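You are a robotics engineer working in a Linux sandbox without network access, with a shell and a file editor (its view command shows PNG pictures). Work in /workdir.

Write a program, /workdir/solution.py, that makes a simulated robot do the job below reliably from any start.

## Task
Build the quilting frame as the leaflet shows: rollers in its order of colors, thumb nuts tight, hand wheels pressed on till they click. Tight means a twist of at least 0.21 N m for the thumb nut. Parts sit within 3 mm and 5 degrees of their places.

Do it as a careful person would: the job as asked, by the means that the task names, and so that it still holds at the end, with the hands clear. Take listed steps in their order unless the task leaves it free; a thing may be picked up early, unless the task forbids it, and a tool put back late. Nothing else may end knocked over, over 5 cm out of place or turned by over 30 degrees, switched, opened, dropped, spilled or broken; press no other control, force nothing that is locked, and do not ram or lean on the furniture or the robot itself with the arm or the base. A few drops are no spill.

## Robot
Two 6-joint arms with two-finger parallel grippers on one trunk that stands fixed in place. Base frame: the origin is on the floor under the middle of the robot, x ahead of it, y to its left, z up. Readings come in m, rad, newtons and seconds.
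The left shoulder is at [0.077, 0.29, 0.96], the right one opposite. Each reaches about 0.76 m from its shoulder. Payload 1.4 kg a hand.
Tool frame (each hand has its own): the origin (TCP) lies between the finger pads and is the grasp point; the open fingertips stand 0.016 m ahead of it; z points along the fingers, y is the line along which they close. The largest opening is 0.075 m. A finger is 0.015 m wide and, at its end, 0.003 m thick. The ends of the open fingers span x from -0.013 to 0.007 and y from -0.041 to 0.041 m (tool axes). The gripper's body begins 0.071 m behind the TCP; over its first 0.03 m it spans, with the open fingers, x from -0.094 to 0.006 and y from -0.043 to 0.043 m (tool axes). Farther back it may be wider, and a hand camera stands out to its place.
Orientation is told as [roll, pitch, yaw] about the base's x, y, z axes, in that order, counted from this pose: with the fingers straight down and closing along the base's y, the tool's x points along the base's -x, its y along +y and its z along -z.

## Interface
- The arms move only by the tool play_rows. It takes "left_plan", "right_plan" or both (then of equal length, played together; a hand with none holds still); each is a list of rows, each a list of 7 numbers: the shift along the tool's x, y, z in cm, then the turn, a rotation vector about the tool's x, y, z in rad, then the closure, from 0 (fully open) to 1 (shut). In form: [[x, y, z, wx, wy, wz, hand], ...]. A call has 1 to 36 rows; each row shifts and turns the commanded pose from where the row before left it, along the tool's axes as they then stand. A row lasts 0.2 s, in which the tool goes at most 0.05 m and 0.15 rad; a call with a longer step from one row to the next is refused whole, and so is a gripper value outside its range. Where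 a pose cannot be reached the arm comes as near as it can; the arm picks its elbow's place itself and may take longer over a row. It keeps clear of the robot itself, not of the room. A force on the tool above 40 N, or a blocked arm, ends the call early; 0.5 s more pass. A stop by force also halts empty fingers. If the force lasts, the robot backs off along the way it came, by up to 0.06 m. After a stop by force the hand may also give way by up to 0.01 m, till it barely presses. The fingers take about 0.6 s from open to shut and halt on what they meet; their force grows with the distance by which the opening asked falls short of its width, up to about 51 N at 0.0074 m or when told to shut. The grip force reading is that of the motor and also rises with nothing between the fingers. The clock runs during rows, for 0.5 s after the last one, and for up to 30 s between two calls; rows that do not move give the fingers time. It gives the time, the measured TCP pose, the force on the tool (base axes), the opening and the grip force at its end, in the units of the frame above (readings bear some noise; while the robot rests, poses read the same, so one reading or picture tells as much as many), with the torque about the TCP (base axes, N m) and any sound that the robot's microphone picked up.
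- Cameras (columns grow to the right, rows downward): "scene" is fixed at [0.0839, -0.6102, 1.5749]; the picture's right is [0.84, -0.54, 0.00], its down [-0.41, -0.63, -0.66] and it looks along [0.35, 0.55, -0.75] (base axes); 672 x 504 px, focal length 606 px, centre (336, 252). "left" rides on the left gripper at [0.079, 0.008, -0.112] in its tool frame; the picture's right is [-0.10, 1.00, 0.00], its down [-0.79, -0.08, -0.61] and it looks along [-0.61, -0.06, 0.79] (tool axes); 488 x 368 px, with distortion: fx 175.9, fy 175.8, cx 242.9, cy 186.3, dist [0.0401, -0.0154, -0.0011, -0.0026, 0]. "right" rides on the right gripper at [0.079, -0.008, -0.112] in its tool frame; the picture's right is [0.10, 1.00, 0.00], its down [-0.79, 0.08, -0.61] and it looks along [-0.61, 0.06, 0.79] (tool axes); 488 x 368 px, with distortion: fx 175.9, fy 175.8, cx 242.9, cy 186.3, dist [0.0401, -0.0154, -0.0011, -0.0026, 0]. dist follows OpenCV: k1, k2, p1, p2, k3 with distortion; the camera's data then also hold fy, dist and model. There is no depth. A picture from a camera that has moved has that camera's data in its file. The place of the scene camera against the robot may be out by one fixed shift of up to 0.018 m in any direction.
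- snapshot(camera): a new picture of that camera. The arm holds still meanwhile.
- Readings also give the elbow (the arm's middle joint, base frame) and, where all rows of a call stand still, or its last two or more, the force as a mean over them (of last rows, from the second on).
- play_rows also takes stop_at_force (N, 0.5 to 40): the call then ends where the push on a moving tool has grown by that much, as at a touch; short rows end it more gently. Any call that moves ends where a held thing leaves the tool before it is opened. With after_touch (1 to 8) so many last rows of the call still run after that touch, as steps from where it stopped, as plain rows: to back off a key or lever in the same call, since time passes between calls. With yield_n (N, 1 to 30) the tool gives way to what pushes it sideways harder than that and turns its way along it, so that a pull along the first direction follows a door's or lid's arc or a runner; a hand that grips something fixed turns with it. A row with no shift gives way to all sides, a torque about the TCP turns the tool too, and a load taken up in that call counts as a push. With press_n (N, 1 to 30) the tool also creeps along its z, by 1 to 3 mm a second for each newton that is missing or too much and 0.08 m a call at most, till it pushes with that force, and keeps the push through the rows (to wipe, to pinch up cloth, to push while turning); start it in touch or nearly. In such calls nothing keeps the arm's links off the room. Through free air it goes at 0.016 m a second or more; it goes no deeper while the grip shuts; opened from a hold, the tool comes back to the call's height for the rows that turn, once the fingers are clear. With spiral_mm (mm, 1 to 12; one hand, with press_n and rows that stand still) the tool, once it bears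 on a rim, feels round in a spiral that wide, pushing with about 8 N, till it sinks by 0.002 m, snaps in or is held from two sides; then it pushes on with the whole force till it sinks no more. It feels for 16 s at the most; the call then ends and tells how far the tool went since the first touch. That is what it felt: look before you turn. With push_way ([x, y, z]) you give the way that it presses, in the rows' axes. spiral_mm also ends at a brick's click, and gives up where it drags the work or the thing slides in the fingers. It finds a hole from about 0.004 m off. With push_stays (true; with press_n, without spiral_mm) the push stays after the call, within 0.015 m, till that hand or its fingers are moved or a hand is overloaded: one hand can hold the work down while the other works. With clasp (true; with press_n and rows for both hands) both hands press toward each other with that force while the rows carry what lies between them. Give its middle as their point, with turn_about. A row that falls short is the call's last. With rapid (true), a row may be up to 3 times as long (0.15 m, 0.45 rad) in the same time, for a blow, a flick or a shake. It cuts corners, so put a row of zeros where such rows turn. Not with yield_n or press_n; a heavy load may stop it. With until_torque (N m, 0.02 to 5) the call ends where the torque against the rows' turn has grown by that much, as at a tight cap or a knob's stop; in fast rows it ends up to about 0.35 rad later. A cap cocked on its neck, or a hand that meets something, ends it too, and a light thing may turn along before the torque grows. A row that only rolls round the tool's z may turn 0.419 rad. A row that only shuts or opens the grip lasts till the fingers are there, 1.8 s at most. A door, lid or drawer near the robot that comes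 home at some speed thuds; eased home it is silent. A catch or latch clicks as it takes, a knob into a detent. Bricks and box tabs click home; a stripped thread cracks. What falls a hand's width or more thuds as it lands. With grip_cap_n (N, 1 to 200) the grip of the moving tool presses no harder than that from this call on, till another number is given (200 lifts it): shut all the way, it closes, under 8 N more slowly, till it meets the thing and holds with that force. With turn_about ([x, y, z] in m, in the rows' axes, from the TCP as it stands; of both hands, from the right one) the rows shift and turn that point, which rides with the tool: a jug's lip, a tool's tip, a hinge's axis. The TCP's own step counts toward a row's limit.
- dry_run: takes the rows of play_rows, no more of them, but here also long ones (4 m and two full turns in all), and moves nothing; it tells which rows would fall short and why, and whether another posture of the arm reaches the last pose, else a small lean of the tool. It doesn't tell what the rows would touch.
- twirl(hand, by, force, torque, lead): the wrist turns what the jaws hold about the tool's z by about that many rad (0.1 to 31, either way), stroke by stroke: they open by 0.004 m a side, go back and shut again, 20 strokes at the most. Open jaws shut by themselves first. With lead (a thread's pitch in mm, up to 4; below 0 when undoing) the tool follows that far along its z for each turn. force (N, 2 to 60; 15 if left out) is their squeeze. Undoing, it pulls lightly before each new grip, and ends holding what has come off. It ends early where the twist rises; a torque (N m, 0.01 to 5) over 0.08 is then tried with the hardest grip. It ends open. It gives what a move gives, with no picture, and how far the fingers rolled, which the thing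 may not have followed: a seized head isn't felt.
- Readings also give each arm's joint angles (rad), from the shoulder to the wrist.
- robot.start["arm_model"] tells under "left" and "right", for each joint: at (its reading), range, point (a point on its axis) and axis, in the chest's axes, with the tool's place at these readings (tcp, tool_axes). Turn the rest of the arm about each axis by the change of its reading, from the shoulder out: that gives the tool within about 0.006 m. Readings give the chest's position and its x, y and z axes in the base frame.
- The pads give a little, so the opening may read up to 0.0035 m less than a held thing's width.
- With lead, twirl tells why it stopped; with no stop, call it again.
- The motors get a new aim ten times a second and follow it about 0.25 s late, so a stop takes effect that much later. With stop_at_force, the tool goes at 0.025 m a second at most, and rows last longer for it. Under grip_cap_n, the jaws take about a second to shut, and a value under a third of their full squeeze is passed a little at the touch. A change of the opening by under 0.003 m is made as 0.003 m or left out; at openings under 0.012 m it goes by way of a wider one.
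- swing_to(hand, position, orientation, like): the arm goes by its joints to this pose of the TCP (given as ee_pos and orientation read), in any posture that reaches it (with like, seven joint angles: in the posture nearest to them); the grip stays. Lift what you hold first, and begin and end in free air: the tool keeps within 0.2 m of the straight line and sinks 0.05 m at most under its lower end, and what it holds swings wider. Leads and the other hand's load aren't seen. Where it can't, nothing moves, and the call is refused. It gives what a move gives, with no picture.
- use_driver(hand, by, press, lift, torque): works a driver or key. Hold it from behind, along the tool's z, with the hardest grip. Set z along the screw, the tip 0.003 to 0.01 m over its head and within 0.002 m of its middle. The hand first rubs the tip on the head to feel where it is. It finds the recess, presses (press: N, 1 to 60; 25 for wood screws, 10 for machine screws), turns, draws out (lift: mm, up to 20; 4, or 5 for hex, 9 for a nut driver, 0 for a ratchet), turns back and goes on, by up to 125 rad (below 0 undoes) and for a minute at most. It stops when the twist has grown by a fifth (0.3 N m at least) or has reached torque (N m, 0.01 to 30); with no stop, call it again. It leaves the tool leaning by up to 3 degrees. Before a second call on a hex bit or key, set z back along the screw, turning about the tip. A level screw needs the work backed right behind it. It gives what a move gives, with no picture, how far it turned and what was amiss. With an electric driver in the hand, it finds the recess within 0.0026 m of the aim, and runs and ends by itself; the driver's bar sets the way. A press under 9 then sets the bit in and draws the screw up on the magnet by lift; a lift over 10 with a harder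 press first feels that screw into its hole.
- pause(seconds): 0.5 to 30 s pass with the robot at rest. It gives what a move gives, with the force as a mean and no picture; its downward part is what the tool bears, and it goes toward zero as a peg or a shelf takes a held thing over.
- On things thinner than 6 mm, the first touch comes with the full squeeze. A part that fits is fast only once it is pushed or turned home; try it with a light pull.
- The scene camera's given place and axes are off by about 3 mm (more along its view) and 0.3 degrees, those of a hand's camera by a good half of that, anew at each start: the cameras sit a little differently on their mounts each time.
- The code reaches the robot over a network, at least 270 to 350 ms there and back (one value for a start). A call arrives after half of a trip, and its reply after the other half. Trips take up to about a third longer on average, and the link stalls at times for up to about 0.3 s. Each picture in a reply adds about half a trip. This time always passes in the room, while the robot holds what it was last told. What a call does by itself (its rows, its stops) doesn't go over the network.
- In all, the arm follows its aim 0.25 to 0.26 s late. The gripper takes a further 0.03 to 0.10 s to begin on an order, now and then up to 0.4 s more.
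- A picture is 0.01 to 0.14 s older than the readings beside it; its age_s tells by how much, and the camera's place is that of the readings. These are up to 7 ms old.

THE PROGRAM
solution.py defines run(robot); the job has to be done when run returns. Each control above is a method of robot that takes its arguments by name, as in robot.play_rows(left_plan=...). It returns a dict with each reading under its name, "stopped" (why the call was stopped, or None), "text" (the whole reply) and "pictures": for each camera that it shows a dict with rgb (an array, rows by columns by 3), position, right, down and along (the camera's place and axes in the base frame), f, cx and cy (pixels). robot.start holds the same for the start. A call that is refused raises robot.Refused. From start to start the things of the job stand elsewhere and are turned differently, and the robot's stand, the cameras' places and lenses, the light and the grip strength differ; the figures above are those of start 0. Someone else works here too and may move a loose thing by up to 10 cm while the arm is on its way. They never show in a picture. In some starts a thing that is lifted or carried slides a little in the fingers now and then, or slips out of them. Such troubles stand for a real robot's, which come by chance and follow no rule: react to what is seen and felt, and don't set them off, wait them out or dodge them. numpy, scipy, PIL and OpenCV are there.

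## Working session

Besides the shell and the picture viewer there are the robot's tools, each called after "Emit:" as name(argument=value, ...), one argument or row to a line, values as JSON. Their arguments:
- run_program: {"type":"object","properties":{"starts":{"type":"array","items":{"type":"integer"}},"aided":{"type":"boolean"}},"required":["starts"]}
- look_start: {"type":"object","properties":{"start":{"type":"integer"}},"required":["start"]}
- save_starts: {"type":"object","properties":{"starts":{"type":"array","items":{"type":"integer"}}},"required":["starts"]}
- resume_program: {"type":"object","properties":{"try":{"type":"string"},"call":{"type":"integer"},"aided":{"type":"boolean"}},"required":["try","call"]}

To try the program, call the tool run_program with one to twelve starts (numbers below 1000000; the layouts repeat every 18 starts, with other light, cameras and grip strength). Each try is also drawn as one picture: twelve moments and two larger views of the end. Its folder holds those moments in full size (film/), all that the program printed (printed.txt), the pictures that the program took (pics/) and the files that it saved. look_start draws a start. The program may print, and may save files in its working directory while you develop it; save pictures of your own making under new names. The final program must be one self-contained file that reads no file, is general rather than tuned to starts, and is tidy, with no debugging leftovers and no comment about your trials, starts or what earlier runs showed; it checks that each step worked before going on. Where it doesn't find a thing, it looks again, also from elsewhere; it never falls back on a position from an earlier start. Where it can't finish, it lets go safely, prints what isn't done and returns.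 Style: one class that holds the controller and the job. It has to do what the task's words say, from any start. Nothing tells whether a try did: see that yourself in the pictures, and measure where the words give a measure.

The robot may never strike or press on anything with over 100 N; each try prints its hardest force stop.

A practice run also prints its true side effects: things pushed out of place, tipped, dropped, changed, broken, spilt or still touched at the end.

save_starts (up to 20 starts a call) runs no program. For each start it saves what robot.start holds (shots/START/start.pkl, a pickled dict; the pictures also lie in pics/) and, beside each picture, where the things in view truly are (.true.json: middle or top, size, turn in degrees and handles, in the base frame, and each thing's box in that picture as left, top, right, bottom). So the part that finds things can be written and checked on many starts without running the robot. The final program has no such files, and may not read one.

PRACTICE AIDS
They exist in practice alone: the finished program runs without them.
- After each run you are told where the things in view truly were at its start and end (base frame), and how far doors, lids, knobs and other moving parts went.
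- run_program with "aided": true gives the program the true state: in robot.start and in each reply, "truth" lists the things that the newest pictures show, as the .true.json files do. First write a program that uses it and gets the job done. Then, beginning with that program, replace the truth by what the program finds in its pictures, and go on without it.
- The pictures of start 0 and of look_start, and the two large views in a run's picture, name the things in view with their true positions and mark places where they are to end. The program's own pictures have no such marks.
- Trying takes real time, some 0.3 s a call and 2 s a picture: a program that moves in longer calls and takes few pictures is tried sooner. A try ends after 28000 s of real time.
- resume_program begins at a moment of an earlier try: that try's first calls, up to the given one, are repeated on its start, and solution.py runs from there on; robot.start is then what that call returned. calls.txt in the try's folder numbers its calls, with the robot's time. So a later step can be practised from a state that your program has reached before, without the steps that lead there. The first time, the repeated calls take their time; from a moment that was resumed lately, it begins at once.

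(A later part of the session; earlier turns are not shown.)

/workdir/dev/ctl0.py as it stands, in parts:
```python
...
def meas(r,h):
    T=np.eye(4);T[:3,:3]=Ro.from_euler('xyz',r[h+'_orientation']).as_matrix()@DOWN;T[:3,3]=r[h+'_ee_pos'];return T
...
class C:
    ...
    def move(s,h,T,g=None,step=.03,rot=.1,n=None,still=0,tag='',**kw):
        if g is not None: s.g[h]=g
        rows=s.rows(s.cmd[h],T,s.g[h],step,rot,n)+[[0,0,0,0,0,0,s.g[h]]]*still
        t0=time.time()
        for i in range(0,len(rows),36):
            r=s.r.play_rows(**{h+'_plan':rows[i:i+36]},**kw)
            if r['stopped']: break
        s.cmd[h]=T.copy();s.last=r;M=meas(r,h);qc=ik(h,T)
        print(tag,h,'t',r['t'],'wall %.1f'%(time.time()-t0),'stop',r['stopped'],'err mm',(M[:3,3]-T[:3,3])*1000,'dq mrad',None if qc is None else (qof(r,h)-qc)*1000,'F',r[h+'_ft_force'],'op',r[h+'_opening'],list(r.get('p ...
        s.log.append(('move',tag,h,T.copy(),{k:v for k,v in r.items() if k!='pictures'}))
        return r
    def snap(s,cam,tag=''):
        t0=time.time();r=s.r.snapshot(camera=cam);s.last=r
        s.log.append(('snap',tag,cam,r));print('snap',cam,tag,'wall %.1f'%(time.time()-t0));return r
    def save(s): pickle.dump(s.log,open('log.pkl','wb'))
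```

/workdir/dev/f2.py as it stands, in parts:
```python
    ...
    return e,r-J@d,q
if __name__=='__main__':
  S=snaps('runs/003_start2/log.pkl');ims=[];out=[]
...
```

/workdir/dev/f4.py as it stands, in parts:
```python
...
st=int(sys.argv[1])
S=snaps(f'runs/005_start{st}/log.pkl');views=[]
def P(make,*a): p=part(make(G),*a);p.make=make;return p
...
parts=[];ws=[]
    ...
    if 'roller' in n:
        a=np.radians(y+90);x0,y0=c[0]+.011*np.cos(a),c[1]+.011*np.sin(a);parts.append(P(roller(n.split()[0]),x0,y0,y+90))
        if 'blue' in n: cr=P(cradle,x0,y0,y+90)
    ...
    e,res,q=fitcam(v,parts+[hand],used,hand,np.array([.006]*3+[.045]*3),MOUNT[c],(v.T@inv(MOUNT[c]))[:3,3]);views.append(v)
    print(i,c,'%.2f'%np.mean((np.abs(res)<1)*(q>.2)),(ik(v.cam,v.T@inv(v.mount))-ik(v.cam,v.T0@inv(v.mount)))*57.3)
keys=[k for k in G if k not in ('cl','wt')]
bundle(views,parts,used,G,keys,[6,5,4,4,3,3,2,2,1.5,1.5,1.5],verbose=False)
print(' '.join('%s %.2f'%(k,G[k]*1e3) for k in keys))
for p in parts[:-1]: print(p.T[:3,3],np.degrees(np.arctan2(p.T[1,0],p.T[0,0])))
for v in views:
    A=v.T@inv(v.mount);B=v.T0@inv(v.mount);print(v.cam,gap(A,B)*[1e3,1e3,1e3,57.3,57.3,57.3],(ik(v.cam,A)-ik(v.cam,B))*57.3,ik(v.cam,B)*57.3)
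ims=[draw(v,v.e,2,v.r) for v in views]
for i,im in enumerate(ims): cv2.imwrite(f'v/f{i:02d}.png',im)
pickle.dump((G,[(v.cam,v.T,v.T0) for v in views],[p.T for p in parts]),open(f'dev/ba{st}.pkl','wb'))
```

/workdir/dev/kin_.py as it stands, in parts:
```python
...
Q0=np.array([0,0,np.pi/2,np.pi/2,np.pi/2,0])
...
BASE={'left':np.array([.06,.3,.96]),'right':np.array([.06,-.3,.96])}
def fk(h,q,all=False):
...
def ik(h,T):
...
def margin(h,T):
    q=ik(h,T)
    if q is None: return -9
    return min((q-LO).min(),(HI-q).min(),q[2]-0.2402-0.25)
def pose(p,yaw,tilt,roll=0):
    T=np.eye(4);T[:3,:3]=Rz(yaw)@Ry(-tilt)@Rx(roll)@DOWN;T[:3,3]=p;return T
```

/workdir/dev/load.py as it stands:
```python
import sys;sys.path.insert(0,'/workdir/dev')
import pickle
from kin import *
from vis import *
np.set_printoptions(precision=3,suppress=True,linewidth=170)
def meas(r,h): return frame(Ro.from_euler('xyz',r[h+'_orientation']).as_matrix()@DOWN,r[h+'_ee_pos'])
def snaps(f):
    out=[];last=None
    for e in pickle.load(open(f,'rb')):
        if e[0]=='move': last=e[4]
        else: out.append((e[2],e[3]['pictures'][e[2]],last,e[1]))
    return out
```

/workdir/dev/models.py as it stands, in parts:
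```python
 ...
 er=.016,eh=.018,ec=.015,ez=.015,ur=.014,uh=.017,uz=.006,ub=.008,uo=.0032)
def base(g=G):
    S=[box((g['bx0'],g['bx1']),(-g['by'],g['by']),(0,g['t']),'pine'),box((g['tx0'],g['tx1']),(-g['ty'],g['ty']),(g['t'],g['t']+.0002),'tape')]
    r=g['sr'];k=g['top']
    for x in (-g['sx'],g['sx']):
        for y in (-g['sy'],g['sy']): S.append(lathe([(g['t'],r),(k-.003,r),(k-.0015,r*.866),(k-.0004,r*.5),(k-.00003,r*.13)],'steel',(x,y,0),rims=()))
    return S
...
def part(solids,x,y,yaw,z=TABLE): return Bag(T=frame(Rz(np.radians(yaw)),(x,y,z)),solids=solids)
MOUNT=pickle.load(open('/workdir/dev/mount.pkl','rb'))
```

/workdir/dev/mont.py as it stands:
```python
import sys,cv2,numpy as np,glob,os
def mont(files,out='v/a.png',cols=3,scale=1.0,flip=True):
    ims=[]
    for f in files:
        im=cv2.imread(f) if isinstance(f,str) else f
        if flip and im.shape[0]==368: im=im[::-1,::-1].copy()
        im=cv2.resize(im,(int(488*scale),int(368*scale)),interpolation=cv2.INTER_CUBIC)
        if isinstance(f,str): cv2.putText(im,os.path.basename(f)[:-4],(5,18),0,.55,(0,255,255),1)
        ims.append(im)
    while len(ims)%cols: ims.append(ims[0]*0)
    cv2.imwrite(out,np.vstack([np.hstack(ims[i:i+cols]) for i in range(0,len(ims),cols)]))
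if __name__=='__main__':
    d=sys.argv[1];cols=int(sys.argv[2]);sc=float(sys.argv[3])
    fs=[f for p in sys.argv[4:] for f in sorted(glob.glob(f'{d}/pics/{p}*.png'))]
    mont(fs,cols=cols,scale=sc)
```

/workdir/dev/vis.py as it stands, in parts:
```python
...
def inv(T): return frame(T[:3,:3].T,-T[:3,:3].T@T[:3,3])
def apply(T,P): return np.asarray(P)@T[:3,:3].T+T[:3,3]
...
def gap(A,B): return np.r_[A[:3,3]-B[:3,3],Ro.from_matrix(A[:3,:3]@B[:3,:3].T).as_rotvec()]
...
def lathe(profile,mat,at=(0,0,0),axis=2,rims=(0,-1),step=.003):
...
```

View /workdir/v/a.png

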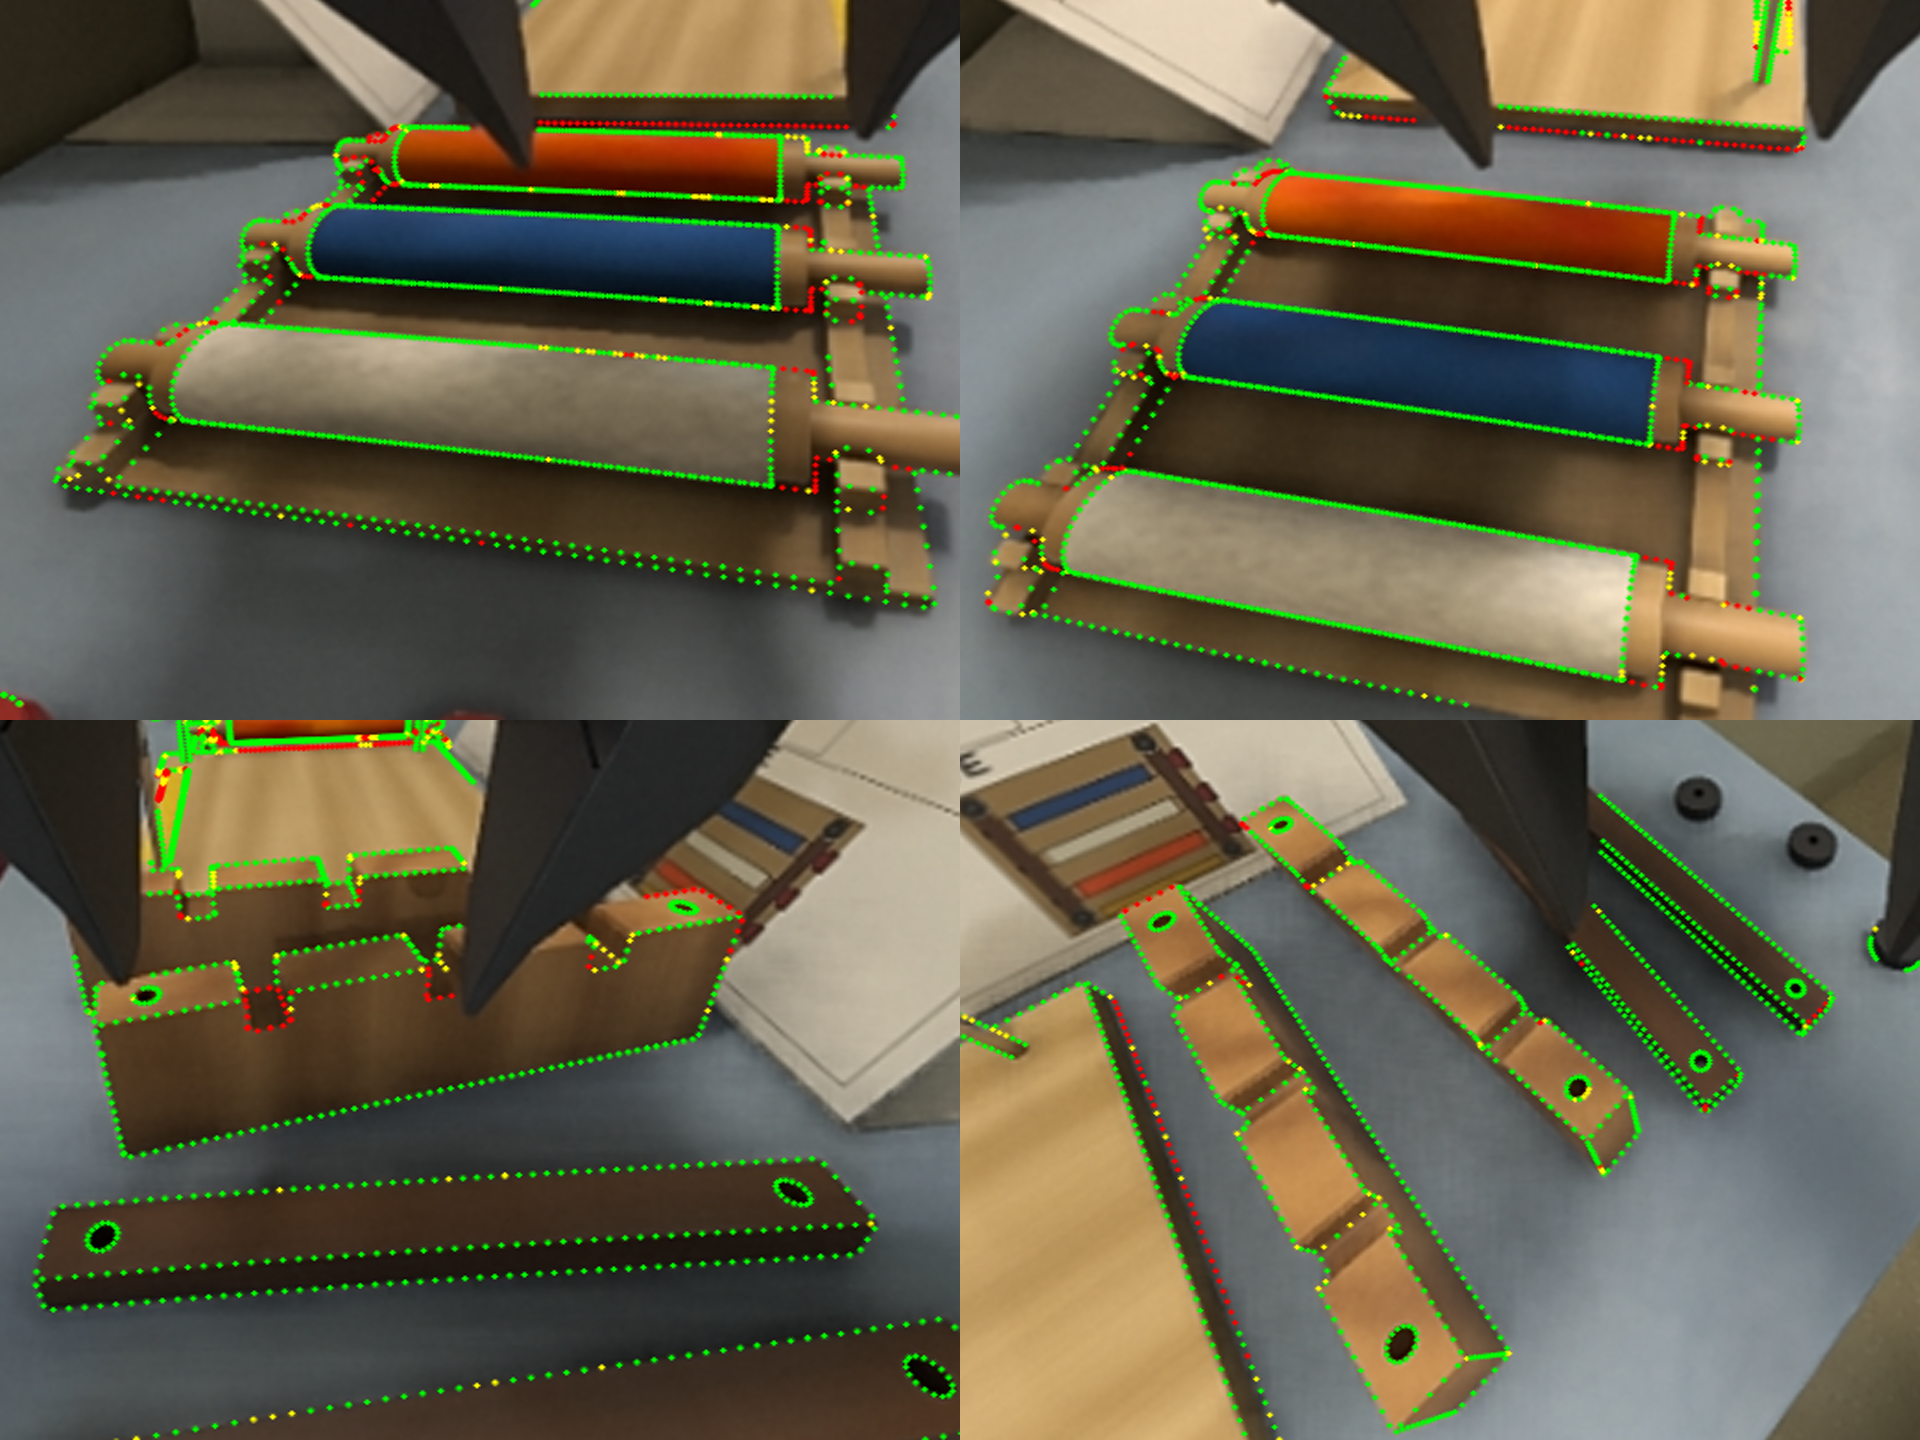

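```bash
cd /workdir && python3 - <<'E'
import re
s=open('dev/models.py').read()
a=s.index('G=dict');b=s.index('def base')
s=s[:a]+'''G=dict(by=.1251,by1=.1251,z0=.0001,t=.0178,bx0=-.1125,bx1=.1125,sx=.093,sy=.1,top=.105,tx0=-.107,tx1=-.091,ty=.08,sr=.003,
 ch=.055,hx=.093,hr=.00375,nw=.007,np=.058,nd=.013,rh=.014,cw=.01,cl=.108,cx=.0025,cz=.0025,
 rj=.006,rc=.011,rf=.0125,j0=-.1255,j1=.1125,c0=-.0885,c1=.0885,f0=-.08,f1=.08,rz=.02,
 kl=.115,kw=.075,kt=.005,kx=.1,kb=.005,kh=.014,ki=.007,ko=.013,kc=.023,kbw=.075,
 wr=.011,wh=.0035,wz=.015,wt=.002,pl=.105,pw=.022,pt=.005,bl=.1,bw=.0025,
 er=.0155,eh=.018,ec=.0143,ez=.0145,ur=.0135,uh=.017,uz=.006,ub=.008,uo=.0032)
'''+s[b:]
s=s.replace("(-g['by'],g['by']),(0,g['t'])","(-g['by1'],g['by']),(g['z0'],g['t'])")
s=s.replace("lathe([(g['t'],r),(k-.003,r),(k-.0015,r*.866),(k-.0004,r*.5),(k-.00003,r*.13)]","lathe([(g['t'],r),(k-.003,r),(k-.0015,r*.866),(k-.0004,r*.5),(k-.00003,r*.13)]")
open('dev/models.py','w').write(s)
s=open('dev/f4.py').read()
s=s.replace("c[0]+.011*np.cos(a),c[1]+.011*np.sin(a)","c[0]+.0065*np.cos(a),c[1]+.0065*np.sin(a)")
s=s.replace("keys=[k for k in G if k not in ('cl','wt')]","keys=[k for k in G if k not in ('sx','wt','f1','rc','ec','ez')]")
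s=s.replace("[6,5,4,4,3,3,2,2,1.5,1.5,1.5]","[4,3,3,2,2,1.5,1.5,1.5,1.2]")
s=s.replace("    print(i,c,'%.2f'","    if 0: print(i,c,'%.2f'").replace("for p in parts[:-1]: print","for p in []: print").replace("for v in views:\n    A=","for v in []:\n    A=")
s=s.replace("for i,im in enumerate(ims): cv2","for i,im in enumerate(ims if st==16 else []): cv2")
open('dev/f4.py','w').write(s)
E
export OMP_NUM_THREADS=1 OPENBLAS_NUM_THREADS=1; (python3 dev/f4.py 16 | tail -1; python3 dev/f4.py 0 | tail -1) > /tmp/a.txt & (python3 dev/f4.py 4 | tail -1; python3 dev/f4.py 9 | tail -1) > /tmp/b.txt; wait; cat /tmp/a.txt /tmp/b.txt
```

```text
by 124.43 by1 124.67 z0 4.34 t 17.35 bx0 -112.59 bx1 112.13 sy 100.07 top 105.66 tx0 -106.71 tx1 -90.65 ty 80.22 sr 2.78 ch 54.90 hx 93.17 hr 3.86 nw 6.64 np 58.06 nd 12.57 rh 13.45 cw 10.02 cl 108.05 cx 0.88 cz 0.72 rj 5.89 rf 12.45 j0 -124.54 j1 112.12 c0 -88.67 c1 88.90 f0 -79.63 rz 19.65 kl 115.21 kw 75.00 kt 4.28 kx 100.17 kb 4.97 kh 13.40 ki 4.42 ko 12.76 kc 22.21 kbw 75.05 wr 11.02 wh 3.48 wz 14.30 pl 105.00 pw 22.04 pt 4.34 bl 100.09 bw 2.48 er 15.28 eh 17.04 ur 13.15 uh 16.62 uz 5.96 ub 8.16 uo 3.19
by 124.43 by1 124.64 z0 4.44 t 17.42 bx0 -112.65 bx1 112.06 sy 100.08 top 105.48 tx0 -106.74 tx1 -90.77 ty 80.16 sr 2.81 ch 54.82 hx 93.12 hr 3.84 nw 6.59 np 58.05 nd 12.42 rh 13.39 cw 9.98 cl 108.01 cx 0.99 cz 0.88 rj 5.92 rf 12.43 j0 -124.46 j1 112.00 c0 -88.70 c1 89.01 f0 -79.64 rz 19.55 kl 115.10 kw 74.94 kt 4.31 kx 100.13 kb 4.89 kh 13.39 ki 4.44 ko 12.81 kc 22.21 kbw 75.02 wr 10.99 wh 3.52 wz 14.21 pl 105.00 pw 21.92 pt 4.40 bl 99.92 bw 2.30 er 15.24 eh 16.96 ur 13.30 uh 16.41 uz 6.13 ub 8.09 uo 3.07
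by 123.96 by1 124.93 z0 4.06 t 16.71 bx0 -112.65 bx1 112.01 sy 99.88 top 104.97 tx0 -106.75 tx1 -90.79 ty 80.00 sr 2.75 ch 54.27 hx 92.91 hr 3.61 nw 6.55 np 57.90 nd 12.56 rh 13.13 cw 10.01 cl 107.80 cx 0.40 cz 0.43 rj 5.91 rf 12.41 j0 -124.16 j1 112.06 c0 -88.49 c1 89.05 f0 -79.40 rz 18.26 kl 115.65 kw 75.16 kt 2.88 kx 99.97 kb 5.00 kh 12.06 ki 6.94 ko 12.89 kc 20.87 kbw 75.16 wr 10.95 wh 3.29 wz 11.83 pl 105.00 pw 24.48 pt 2.32 bl 99.16 bw 0.00 er 14.34 eh 14.56 ur 13.10 uh 16.48 uz 5.95 ub 7.95 uo 3.04
by 124.51 by1 124.60 z0 4.29 t 17.16 bx0 -112.56 bx1 112.45 sy 100.01 top 105.58 tx0 -106.67 tx1 -90.69 ty 80.18 sr 2.78 ch 54.58 hx 92.91 hr 3.56 nw 6.59 np 58.01 nd 12.67 rh 13.05 cw 10.02 cl 107.94 cx 0.53 cz 4.74 rj 5.90 rf 12.50 j0 -124.62 j1 112.10 c0 -88.81 c1 88.93 f0 -79.45 rz 19.68 kl 115.26 kw 74.97 kt 4.22 kx 100.17 kb 4.89 kh 13.27 ki 4.49 ko 12.71 kc 22.14 kbw 75.01 wr 11.01 wh 3.50 wz 14.36 pl 105.00 pw 21.88 pt 4.29 bl 100.29 bw 2.52 er 15.22 eh 17.12 ur 13.27 uh 16.47 uz 6.53 ub 8.09 uo 2.87
```

```bash
cd /workdir && cat > dev/e4.py <<'E'
from load import *
from scipy.optimize import least_squares
MOUNT=pickle.load(open('/workdir/dev/mount.pkl','rb'))
def jac(h,q):
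    T=fk(h,q);return np.stack([gap(fk(h,q+1e-6*e),T)/1e-6 for e in np.eye(6)],1)
def grav(h,q):
    def U(q):
        T,P=fk(h,q,True);return 1.5*(P[0][2]+P[1][2])/2+1.2*(P[1][2]+P[2][2])/2+.45*P[2][2]+.4*P[3][2]+.9*apply(T,[-.04,0,-.11])[2]
    return np.array([(U(q+1e-6*e)-U(q))/1e-6 for e in np.eye(6)])*9.81
D={}
for st in (16,0,9,4):
    G,V,P=pickle.load(open(f'dev/ba{st}.pkl','rb'))
    S=[(c,r) for i,(c,p,r,_) in enumerate(snaps(f'runs/005_start{st}/log.pkl')) if c!='scene' and i<35]
    for h in ('right','left'):
        rows=[];prev=None
        for c,T,T0 in V:
            if c!=h: continue
            A=T@inv(MOUNT[h]);B=T0@inv(MOUNT[h]);q=ik(h,B);rows.append((q,gap(A,B),jac(h,q),grav(h,q),B,np.sign(q-prev) if prev is not None else 0*q));prev=q
        D[st,h]=rows
def fit(rows,terms):
    A=[];b=[];sig=[]
    for q,g,J,tau,B,sg in rows:
        R=B[:3,:3];cols=[];sig=[]
        if 'off' in terms: cols.append(J);sig+=[.04]*6
        if 'sag' in terms: cols.append((J*tau)[:,1:5]);sig+=[.003,.003,.01,.01]
        if 'gain' in terms: cols.append(J*(q-Q0));sig+=[.02]*6
        if 'back' in terms: cols.append(J*sg);sig+=[.005]*6
        if 'gsign' in terms: cols.append((J*np.tanh(tau/.1))[:,3:5]);sig+=[.005]*2
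        if 'tcp' in terms: cols.append(np.vstack([R,0*R]));sig+=[.01]*3
        if 'trot' in terms: cols.append(np.vstack([0*R,R]));sig+=[.02]*3
        if 'world' in terms: cols.append(np.vstack([np.eye(3),0*R]));sig+=[.01]*3
        if 'wrot' in terms: cols.append(np.vstack([np.cross(np.eye(3),B[:3,3]-BASE[h]).T,np.eye(3)]));sig+=[.02]*3
        W=np.array([1/.0007]*3+[1/.003]*3);A.append(np.hstack(cols)*W[:,None]);b.append(g*W)
    A=np.vstack(A);b=np.concatenate(b);sig=np.array(sig);w=np.ones(len(b))
    for _ in range(8):
        x=np.linalg.solve((A.T*w)@A+np.diag(1/sig**2),(A.T*w)@b);r=b-A@x;w=np.repeat(1/(1+np.mean(r.reshape(-1,6)**2,1)/4),6)
    return x,r.reshape(-1,6)/W
if __name__=='__main__':
  for terms in ('off','off tcp','off world','off trot','off tcp trot','off sag','off gain','off back','off sag tcp','off sag tcp trot','off sag back tcp trot','off gain tcp trot','off gsign tcp trot','off sag gain back tcp trot world wrot'):
    o=[]
    for (st,h),rows in D.items():
        x,r=fit(rows,terms.split());o.append('%.2f/%.2f'%(np.median(np.linalg.norm(r[:,:3],axis=1))*1e3,np.median(np.linalg.norm(r[:,3:],axis=1))*57.3))
    print('%-38s'%terms,' '.join(o))
  for (st,h),rows in D.items():
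    x,r=fit(rows,'off sag back tcp trot'.split());print(st,h,'off',x[:6]*57.3,'sag',x[6:10]*57.3,'back',x[10:16]*57.3,'tcp',x[16:19]*1e3,'rot',x[19:]*57.3)
E
python3 dev/e4.py
```

```text
off                                    5.27/0.44 3.11/0.33 5.57/0.43 4.71/0.44 3.01/0.30 3.70/0.44 5.27/0.48 3.06/0.62
off tcp                                5.88/0.40 2.99/0.32 3.84/0.43 5.27/0.44 2.60/0.29 3.13/0.44 4.31/0.39 3.17/0.63
off world                              1.11/0.45 1.48/0.29 1.95/0.32 1.45/0.34 1.42/0.20 2.01/0.36 1.75/0.37 1.37/0.47
off trot                               5.12/0.62 3.00/0.46 5.39/0.35 4.65/0.49 3.05/0.26 3.73/0.42 4.67/0.54 2.92/0.62
off tcp trot                           5.67/0.45 2.82/0.43 3.90/0.32 4.85/0.49 2.59/0.23 3.17/0.33 4.14/0.42 2.96/0.51
off sag                                4.70/0.46 2.76/0.35 4.90/0.45 3.82/0.53 2.80/0.27 3.37/0.47 4.13/0.60 2.75/0.62
off gain                               2.25/0.66 1.77/0.36 2.17/0.61 2.37/0.55 1.83/0.34 3.00/0.44 2.49/0.56 2.28/0.62
off back                               4.96/0.51 2.69/0.38 4.87/0.40 4.09/0.44 2.02/0.32 3.15/0.39 4.24/0.55 2.79/0.51
off sag tcp                            4.31/0.48 2.48/0.38 3.51/0.42 4.66/0.48 1.98/0.28 2.68/0.46 3.62/0.47 2.55/0.63
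off sag tcp trot                       4.35/0.48 2.44/0.31 3.48/0.35 4.33/0.40 2.15/0.26 2.57/0.36 3.68/0.44 2.56/0.42
off sag back tcp trot                  3.56/0.38 2.23/0.31 3.55/0.37 4.02/0.44 1.52/0.25 2.61/0.29 3.38/0.44 2.79/0.40
off gain tcp trot                      2.02/0.60 1.41/0.35 1.65/0.43 1.75/0.44 1.98/0.27 2.17/0.36 2.37/0.57 2.13/0.48
off gsign tcp trot                     4.93/0.40 2.86/0.30 3.37/0.39 4.57/0.40 1.89/0.20 2.86/0.34 4.17/0.41 2.93/0.39
off sag gain back tcp trot world wrot  0.58/0.15 0.59/0.09 0.46/0.08 0.59/0.09 0.76/0.11 0.45/0.08 0.58/0.12 0.66/0.13
16 right off [ 0.249  2.492 -2.882  3.874  2.327  0.093] sag [ 0.029  0.023 -1.455  1.188] back [-0.153  0.098  0.233  0.038 -0.417 -0.112] tcp [-3.684 -0.756  1.619] rot [-0.007 -0.485  0.031]
16 left off [-0.133 -2.908  1.614 -2.345 -0.754  0.416] sag [-0.103 -0.062 -0.413 -0.96 ] back [-0.105 -0.064 -0.087 -0.09  -0.097 -0.079] tcp [-0.981  0.055  2.998] rot [-0.113 -0.432 -0.104]
0 right off [-0.303 -2.431  1.629 -2.145 -1.119  1.732] sag [-0.106 -0.041  0.12  -1.275] back [-0.019 -0.15  -0.147 -0.091  0.024 -0.033] tcp [ 6.277 -0.298  0.125] rot [ 0.398 -0.157  0.436]
0 left off [ 1.281 -4.612  4.161 -3.739  1.708 -0.695] sag [-0.155  0.129 -0.166 -1.045] back [-0.161 -0.109 -0.156 -0.052 -0.072 -0.122] tcp [1.589 0.792 2.564] rot [-0.43  -0.223  0.166]
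9 right off [-0.46   1.334 -2.696  1.563 -0.78  -0.347] sag [ 0.029 -0.181 -0.812 -0.563] back [-0.136 -0.022 -0.002 -0.144 -0.098 -0.121] tcp [-2.182  0.683  2.339] rot [-0.198 -0.325 -0.094]
9 left off [ 0.257 -2.771  3.01  -2.062  0.115  0.154] sag [-0.121  0.183 -0.239 -0.751] back [-0.14  -0.021 -0.013  0.037 -0.154 -0.095] tcp [-2.272 -0.814  5.211] rot [-0.4   -0.035 -0.03 ]
4 right off [ 0.924 -2.617  1.786 -3.315  1.542 -0.833] sag [-0.088 -0.115  0.146 -1.135] back [-0.039 -0.162 -0.194 -0.119 -0.008 -0.071] tcp [ 2.22   1.745 -1.978] rot [ 0.15  -0.156 -0.226]
4 left off [ 0.604 -3.435  4.094 -3.213  1.224  1.27 ] sag [-0.122  0.186 -0.13  -0.931] back [-0.141 -0.08  -0.094 -0.005 -0.147 -0.059] tcp [ 2.224 -1.257 -0.681] rot [-0.515 -0.396 -0.305]
```

```bash
cd /workdir && cat > dev/e5.py <<'E'
from e4 import *
for terms in ('off world','off world sag','off world back','off world sag back','off world sag back trot','off world sag back trot tcp','off world sag back trot tcp wrot','off world sag back trot tcp gain','off world sag back trot tcp gsign','off world back trot tcp gsign'):
    o=[]
    for (st,h),rows in D.items():
        x,r=fit(rows,terms.split());o.append('%.2f/%.2f'%(np.median(np.linalg.norm(r[:,:3],axis=1))*1e3,np.median(np.linalg.norm(r[:,3:],axis=1))*57.3))
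    print('%-38s'%terms,' '.join(o))
np.set_printoptions(precision=2,linewidth=250)
for (st,h),rows in D.items():
    x,r=fit(rows,'off sag back tcp trot world'.split());print(st,h,'off',x[:6]*57.3,'sag',x[6:10]*57.3,'back',x[10:16]*57.3,'tcp',x[16:19]*1e3,'rot',x[19:22]*57.3,'w',x[22:]*1e3)
print(np.array([r[3] for r in D[16,'right']]))
E
python3 dev/e5.py
```

```text
off world                              1.11/0.45 1.48/0.29 1.95/0.32 1.45/0.34 1.42/0.20 2.01/0.36 1.75/0.37 1.37/0.47
off world sag                          1.00/0.36 1.43/0.27 1.95/0.29 1.40/0.30 1.23/0.20 1.89/0.35 1.84/0.33 1.32/0.51
off world back                         0.98/0.39 1.38/0.36 1.99/0.36 1.23/0.41 1.05/0.22 1.77/0.39 1.55/0.36 1.25/0.48
off world sag back                     0.83/0.37 1.24/0.36 1.66/0.32 1.11/0.37 1.01/0.20 1.55/0.41 1.50/0.32 1.19/0.47
off world sag back trot                0.81/0.32 1.23/0.31 1.34/0.28 1.05/0.26 0.73/0.17 1.49/0.36 1.41/0.29 1.15/0.37
off world sag back trot tcp            0.73/0.32 0.97/0.27 1.26/0.28 0.96/0.26 0.73/0.13 0.89/0.25 1.08/0.29 0.97/0.39
off world sag back trot tcp wrot       0.59/0.17 0.59/0.10 0.45/0.13 0.58/0.11 0.78/0.13 0.43/0.08 0.70/0.17 0.60/0.14
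off world sag back trot tcp gain       0.76/0.31 1.01/0.27 1.18/0.25 0.92/0.29 0.76/0.11 0.82/0.25 1.17/0.26 0.99/0.39
off world sag back trot tcp gsign      0.69/0.28 0.97/0.26 1.30/0.27 0.95/0.27 0.73/0.12 0.87/0.26 1.09/0.29 0.98/0.37
off world back trot tcp gsign          0.77/0.30 0.86/0.26 1.54/0.30 0.87/0.27 0.85/0.13 1.00/0.28 1.40/0.30 1.10/0.38
16 right off [ 0.34 -1.04  0.04  3.5   2.35  0.17] sag [-0.06 -0.01 -0.8   0.18] back [-0.07 -0.03  0.02 -0.07 -0.18 -0.1 ] tcp [-0.34  0.32 -0.58] rot [-0.03 -0.4   0.04] w [13.32  3.28 -5.19]
16 left off [-0.2  -0.89 -0.48 -2.02 -0.81  0.38] sag [-0.06 -0.08 -0.47 -0.33] back [-0.1   0.02  0.06 -0.04 -0.16 -0.04] tcp [-2.29  0.08 -0.08] rot [-0.11 -0.37 -0.09] w [-6.7   2.06 -0.9 ]
0 right off [-0.72 -0.52 -1.26 -1.39 -1.2   1.45] sag [-0.06 -0.1  -0.61 -0.24] back [-0.12 -0.02  0.07 -0.03 -0.12 -0.08] tcp [ 2.46 -0.82 -0.8 ] rot [ 0.28 -0.16  0.37] w [-10.99   0.77  -2.5 ]
0 left off [ 0.66 -0.66 -0.64 -2.97  1.64 -1.15] sag [-0.06 -0.03 -0.41 -0.39] back [-0.11  0.02  0.05 -0.03 -0.12 -0.04] tcp [-0.65  1.78 -1.55] rot [-0.23 -0.1   0.27] w [-14.63  -0.58  -1.06]
9 right off [ 0.11 -0.61 -0.46  1.47 -0.8   0.1 ] sag [-0.05  0.01 -0.48 -0.92] back [-0.09 -0.04  0.02 -0.04 -0.02 -0.09] tcp [-2.17  1.64 -0.1 ] rot [ 0.01 -0.18  0.01] w [ 5.79 -4.25 -5.  ]
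9 left off [-0.58 -0.44 -0.82 -1.43  0.05 -0.47] sag [-0.05 -0.08 -0.52 -0.3 ] back [-0.12  0.02  0.06 -0.01 -0.18 -0.05] tcp [-3.16  0.01  3.87] rot [-0.14 -0.04  0.12] w [-9.34 -4.79 -0.34]
4 right off [ 0.6  -0.34 -1.13 -2.5   1.53 -1.05] sag [-0.05 -0.12 -0.58 -0.1 ] back [-0.07 -0.05  0.01 -0.06 -0.12 -0.07] tcp [-1.29  0.21 -1.95] rot [-0.04 -0.18 -0.26] w [-12.01   0.22  -0.9 ]
4 left off [-0.08 -0.82  0.16 -2.45  1.23  0.75] sag [-0.05 -0.02 -0.38 -0.18] back [-0.12  0.01  0.05 -0.03 -0.19 -0.01] tcp [ 0.75 -0.02 -3.15] rot [-0.24 -0.29 -0.19] w [-10.7   -3.21  -2.05]
[[  0.   -12.11  -6.01  -0.2    0.02   0.  ]
 [  0.    -9.84  -5.45  -0.38   0.06   0.  ]
 [  0.   -12.09  -6.28  -0.59   0.01  -0.  ]
 [  0.   -13.    -5.8    0.01   0.03  -0.  ]
 [  0.   -12.48  -5.71  -0.06  -0.17   0.  ]
 [  0.   -13.08  -5.49   0.07  -0.25  -0.  ]
 [  0.    -9.15  -5.45  -0.58   0.02   0.  ]
 [  0.    -7.27  -4.65  -0.65  -0.04  -0.  ]
 [  0.   -12.23  -5.62  -0.34  -0.02   0.  ]
 [  0.   -10.82  -5.08  -0.42  -0.03  -0.  ]
 [  0.    -8.44  -4.4   -0.68  -0.12   0.  ]
 [  0.   -11.17  -5.74   0.02  -0.02   0.  ]
 [  0.   -13.56  -5.81  -0.12   0.05   0.  ]
 [  0.   -14.17  -5.84  -0.25   0.01  -0.  ]
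 [  0.   -11.25  -6.11  -0.43  -0.1    0.01]
 [  0.   -10.3   -5.75  -0.1    0.17  -0.01]
 [  0.   -13.74  -6.5   -0.68   0.    -0.  ]
 [  0.    -7.33  -5.77   0.03   0.     0.  ]]
```

```bash
cd /workdir && cat > dev/e5.py <<'E'
from e4 import *
for terms in ('off world wrot','off world wrot trot tcp','off world wrot trot tcp sag','off world wrot trot tcp back','off world wrot trot tcp gsign back','off world wrot trot tcp sag back','off world wrot trot tcp sag back gsign','off world wrot trot tcp sag back gain'):
    o=[]
    for (st,h),rows in D.items():
        x,r=fit(rows,terms.split());o.append('%.2f/%.2f'%(np.median(np.linalg.norm(r[:,:3],axis=1))*1e3,np.median(np.linalg.norm(r[:,3:],axis=1))*57.3))
    print('%-38s'%terms,' '.join(o))
np.set_printoptions(precision=2,linewidth=250)
for (st,h),rows in D.items():
    x,r=fit(rows,'off sag back tcp trot world wrot'.split());print(st,h,'off',x[:6]*57.3,'sag',x[6:10]*57.3,'back',x[10:16]*57.3,'tcp',x[16:19]*1e3,'rot',x[19:22]*57.3,'w',x[22:25]*1e3,x[25:]*57.3)
E
python3 dev/e5.py
```

```text
off world wrot                         1.01/0.27 1.03/0.16 1.30/0.24 1.00/0.23 1.38/0.22 1.83/0.28 1.18/0.29 1.49/0.23
off world wrot trot tcp                0.75/0.22 0.92/0.17 0.91/0.18 0.93/0.17 0.96/0.22 0.70/0.18 0.81/0.22 1.03/0.22
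off world wrot trot tcp sag            0.70/0.18 0.96/0.17 0.89/0.14 0.94/0.15 0.98/0.16 0.74/0.17 0.82/0.17 0.99/0.19
off world wrot trot tcp back           0.58/0.21 0.57/0.12 0.52/0.18 0.59/0.16 0.87/0.18 0.44/0.12 0.68/0.19 0.62/0.16
off world wrot trot tcp gsign back     0.52/0.15 0.57/0.10 0.47/0.14 0.59/0.11 0.72/0.13 0.41/0.11 0.55/0.15 0.64/0.15
off world wrot trot tcp sag back       0.59/0.17 0.59/0.10 0.45/0.13 0.58/0.11 0.78/0.13 0.43/0.08 0.70/0.17 0.60/0.14
off world wrot trot tcp sag back gsign 0.50/0.16 0.60/0.09 0.45/0.12 0.56/0.10 0.79/0.12 0.47/0.08 0.59/0.14 0.65/0.15
off world wrot trot tcp sag back gain  0.59/0.15 0.59/0.09 0.46/0.08 0.59/0.09 0.77/0.11 0.45/0.08 0.58/0.12 0.66/0.13
16 right off [-0.31  0.21  0.42  3.32  2.28  0.23] sag [-0.04  0.06 -0.47 -0.77] back [-0.06 -0.04 -0.01 -0.08 -0.08 -0.07] tcp [-0.2   0.19 -1.13] rot [-0.06 -0.1   0.06] w [ 5.42  2.8  -4.72] [ 0.12 -1.09  0.67]
16 left off [-0.2   0.6  -0.21 -2.13 -1.03  0.41] sag [-0.03 -0.01 -0.28 -0.59] back [-0.1  -0.01  0.03 -0.03 -0.12 -0.06] tcp [-2.24  0.01 -0.18] rot [-0.04 -0.25 -0.1 ] w [-7.68  2.42 -0.34] [ 0.01 -0.99  0.05]
0 right off [-0.06  0.55 -0.32 -1.47 -1.49  1.54] sag [-0.03  0.06 -0.32 -0.94] back [-0.12 -0.02  0.02 -0.02 -0.07 -0.07] tcp [ 2.56 -0.92 -0.99] rot [0.2  0.04 0.39] w [-4.63  0.29 -5.62] [-0.25 -0.83 -0.65]
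0 left off [ 0.48  1.12 -0.57 -3.13  1.44 -1.13] sag [-0.02  0.01 -0.21 -0.77] back [-0.11 -0.01  0.03 -0.02 -0.08 -0.07] tcp [-0.6   1.75 -1.67] rot [-0.15  0.02  0.26] w [-15.81  -0.27  -0.29] [-0.04 -1.09 -0.12]
9 right off [-0.19 -0.47 -0.32  1.46 -0.84  0.11] sag [-0.04  0.03 -0.44 -1.01] back [-0.09 -0.04  0.02 -0.04 -0.02 -0.09] tcp [-2.15  1.63 -0.14] rot [-0.01 -0.16  0.01] w [ 2.57 -4.32 -5.45] [-0.04 -0.11  0.3 ]
9 left off [-0.52  1.22 -0.61 -1.57 -0.2  -0.44] sag [-0.01 -0.03 -0.3  -0.58] back [-0.13 -0.    0.03  0.   -0.14 -0.08] tcp [-3.14 -0.05  3.73] rot [-0.07  0.08  0.11] w [-10.38  -4.51   0.26] [ 0.04 -1.02  0.13]
4 right off [ 1.2   1.03 -0.4  -2.64  1.28 -0.95] sag [-0.01  0.01 -0.29 -0.92] back [-0.07 -0.05 -0.02 -0.05 -0.06 -0.06] tcp [-1.26  0.17 -2.42] rot [-0.15  0.05 -0.24] w [-6.43 -0.44 -2.48] [-0.09 -1.1  -0.58]
4 left off [-0.09  1.63 -0.23 -2.69  1.17  0.77] sag [-0.   -0.03 -0.18 -0.7 ] back [-0.12 -0.01  0.05 -0.01 -0.09 -0.06] tcp [ 0.93  0.09 -3.63] rot [-0.15 -0.09 -0.19] w [-12.54  -2.57  -1.04] [-0.36 -1.47  0.02]
```

```bash
cd /workdir
python3 dev/mont.py runs/005_start16 2 2 095 097 100 101
```

```text
(no output)
```

View /workdir/v/a.png

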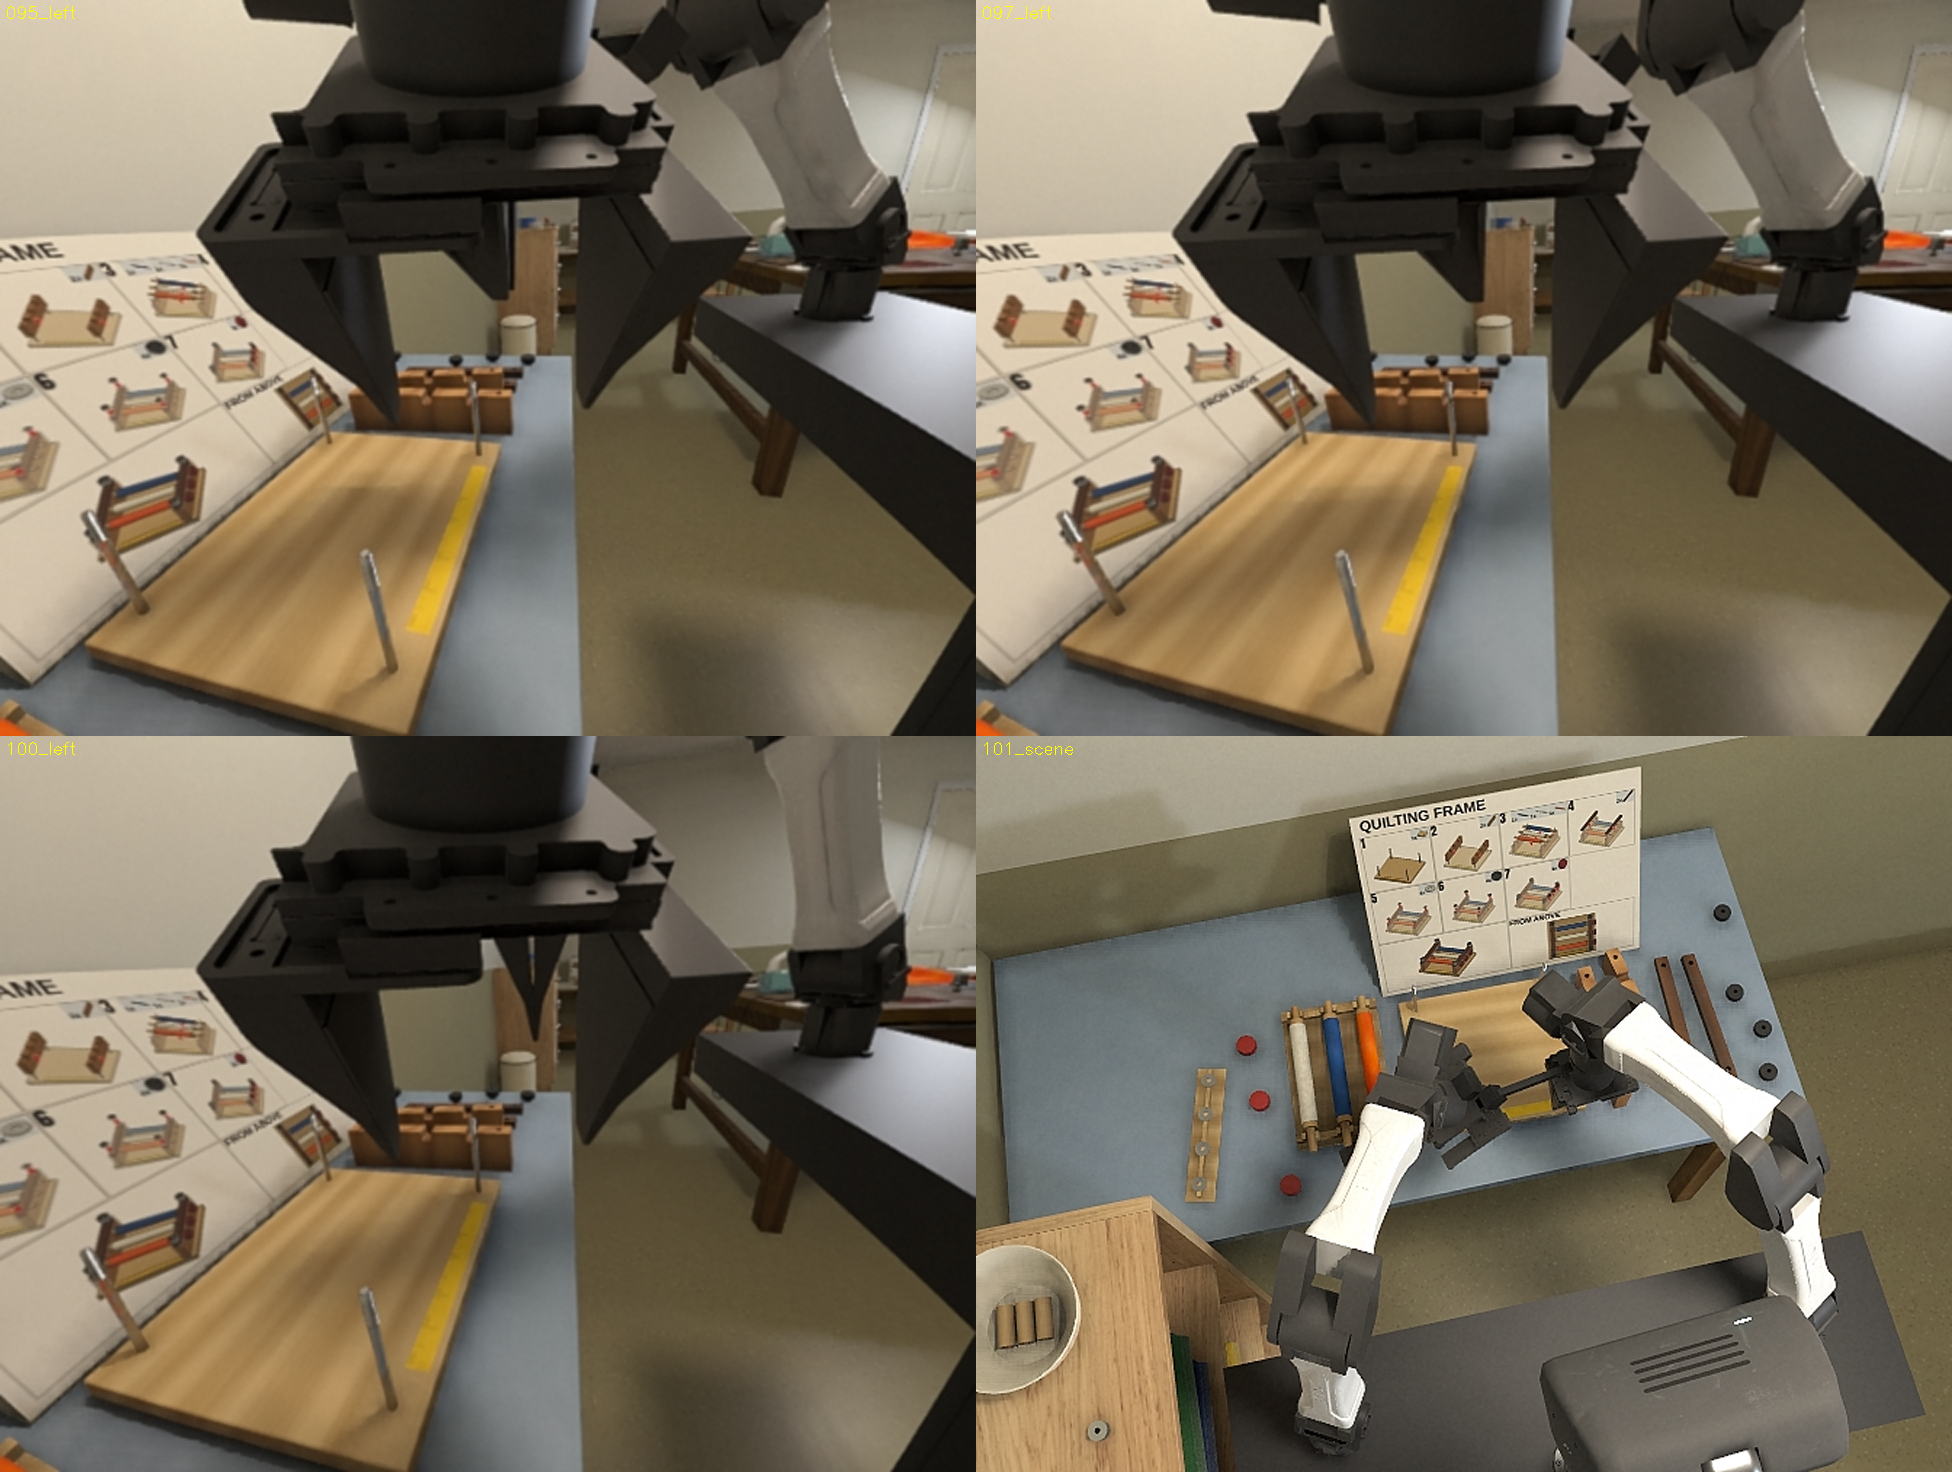

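```bash
cd /workdir && sed -i "s/^        print(tag,h,/        if 0: print(tag,h,/; s/;print('snap',cam,tag,'wall %.1f'%(time.time()-t0))//" dev/ctl0.py && cat > dev/e6.py <<'E'
def run(robot):
    c=C(robot);D=np.radians;rng=np.random.default_rng(1)
    try:
        c.move('right',pose([.33,-.35,1.0],0,0));c.move('left',pose([.34,.10,1.08],D(-60),D(60)),still=3)
        for y,g in ((30,0),(30,1),(-60,0),(-60,1),(100,.6)):
            c.move('right',pose([.42,-.13,.90],D(y),0),g=g,still=4);c.snap('left','side')
        c.move('left',pose([.33,.30,1.05],0,0))
        for g in (0,.2,.4,.6,.73,.85,1,0):
            c.move('right',pose([.42,-.2,1.0],0,0),g=g,still=6);c.snap('right','g');
        for k,(p,y,t) in enumerate([([.5,-.1,.93],0,25),([.5,.08,.93],-5,30),([.45,-.15,.92],10,15),([.56,-.11,.92],50,25),([.5,-.1,.93],0,25),([.5,.08,.93],-5,30),([.45,-.15,.92],10,15),([.56,-.11,.92],50,25),([.5,-.1,.93],0,25),([.5,.08,.93],-5,30)]):
            T=pose(p,D(y),D(t));c.move('right',T,tag='big',still=1)
            for j in range(2):
                for i in range(5):
                    if k<2: c.move('right',T,n=1,tag='still')
                    else:
                        M=meas(c.last,'right');gain=.7 if k<6 else 1
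                        qc=ik('right',c.cmd['right'])+gain*(ik('right',T)-ik('right',M));c.move('right',fk('right',qc),n=1,still=1,tag='corr')
                    c.log[-1]+=(T.copy(),)
                if j==0:
                    T=pose(np.array(p)+rng.normal(size=3)*.0015,D(y+rng.normal()*.5),D(t+rng.normal()*.5)) if k%2 else pose(np.array(p)-[0,0,.012],D(y),D(t))
                    T0=c.log[-1][-1];c.move('right',fk('right',ik('right',c.cmd['right'])+ik('right',T)-ik('right',T0)),n=2,still=1,tag='small');c.log[-1]+=(T.copy(),)
    finally: c.save()
E
cat dev/kin_.py dev/ctl0.py dev/e6.py > solution.py; python3 - <<'E'
import sys;sys.path.insert(0,'dev')
from kin import *
D=np.radians
print(margin('left',pose([.34,.10,1.08],D(-60),D(60))),[margin('right',pose([.42,-.13,.90],D(y),0)) for y in (30,-60,100)],[margin('right',pose(p,D(y),D(t))) for p,y,t in [([.5,-.1,.93],0,25),([.5,.08,.93],-5,30),([.45,-.15,.92],10,15),([.56,-.11,.92],50,25)]])
E
```

```text
0.991939840608107 [np.float64(0.28919178496398223), np.float64(0.3883038142854758), np.float64(0.37072062506415526)] [np.float64(0.6262683179531767), -9, np.float64(0.5714236913119923), np.float64(0.22455315296317857)]
```

```bash
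cd /workdir && sed -i 's/(\[.5,.08,.93\],-5,30)/([.49,.06,.93],10,35)/g' dev/e6.py && cat dev/kin_.py dev/ctl0.py dev/e6.py > solution.py; python3 -c "
import sys;sys.path.insert(0,'dev')
from kin import *
D=np.radians
print(margin('right',pose([.49,.06,.93],D(10),D(35))))"
```

```text
0.350218255857503
```

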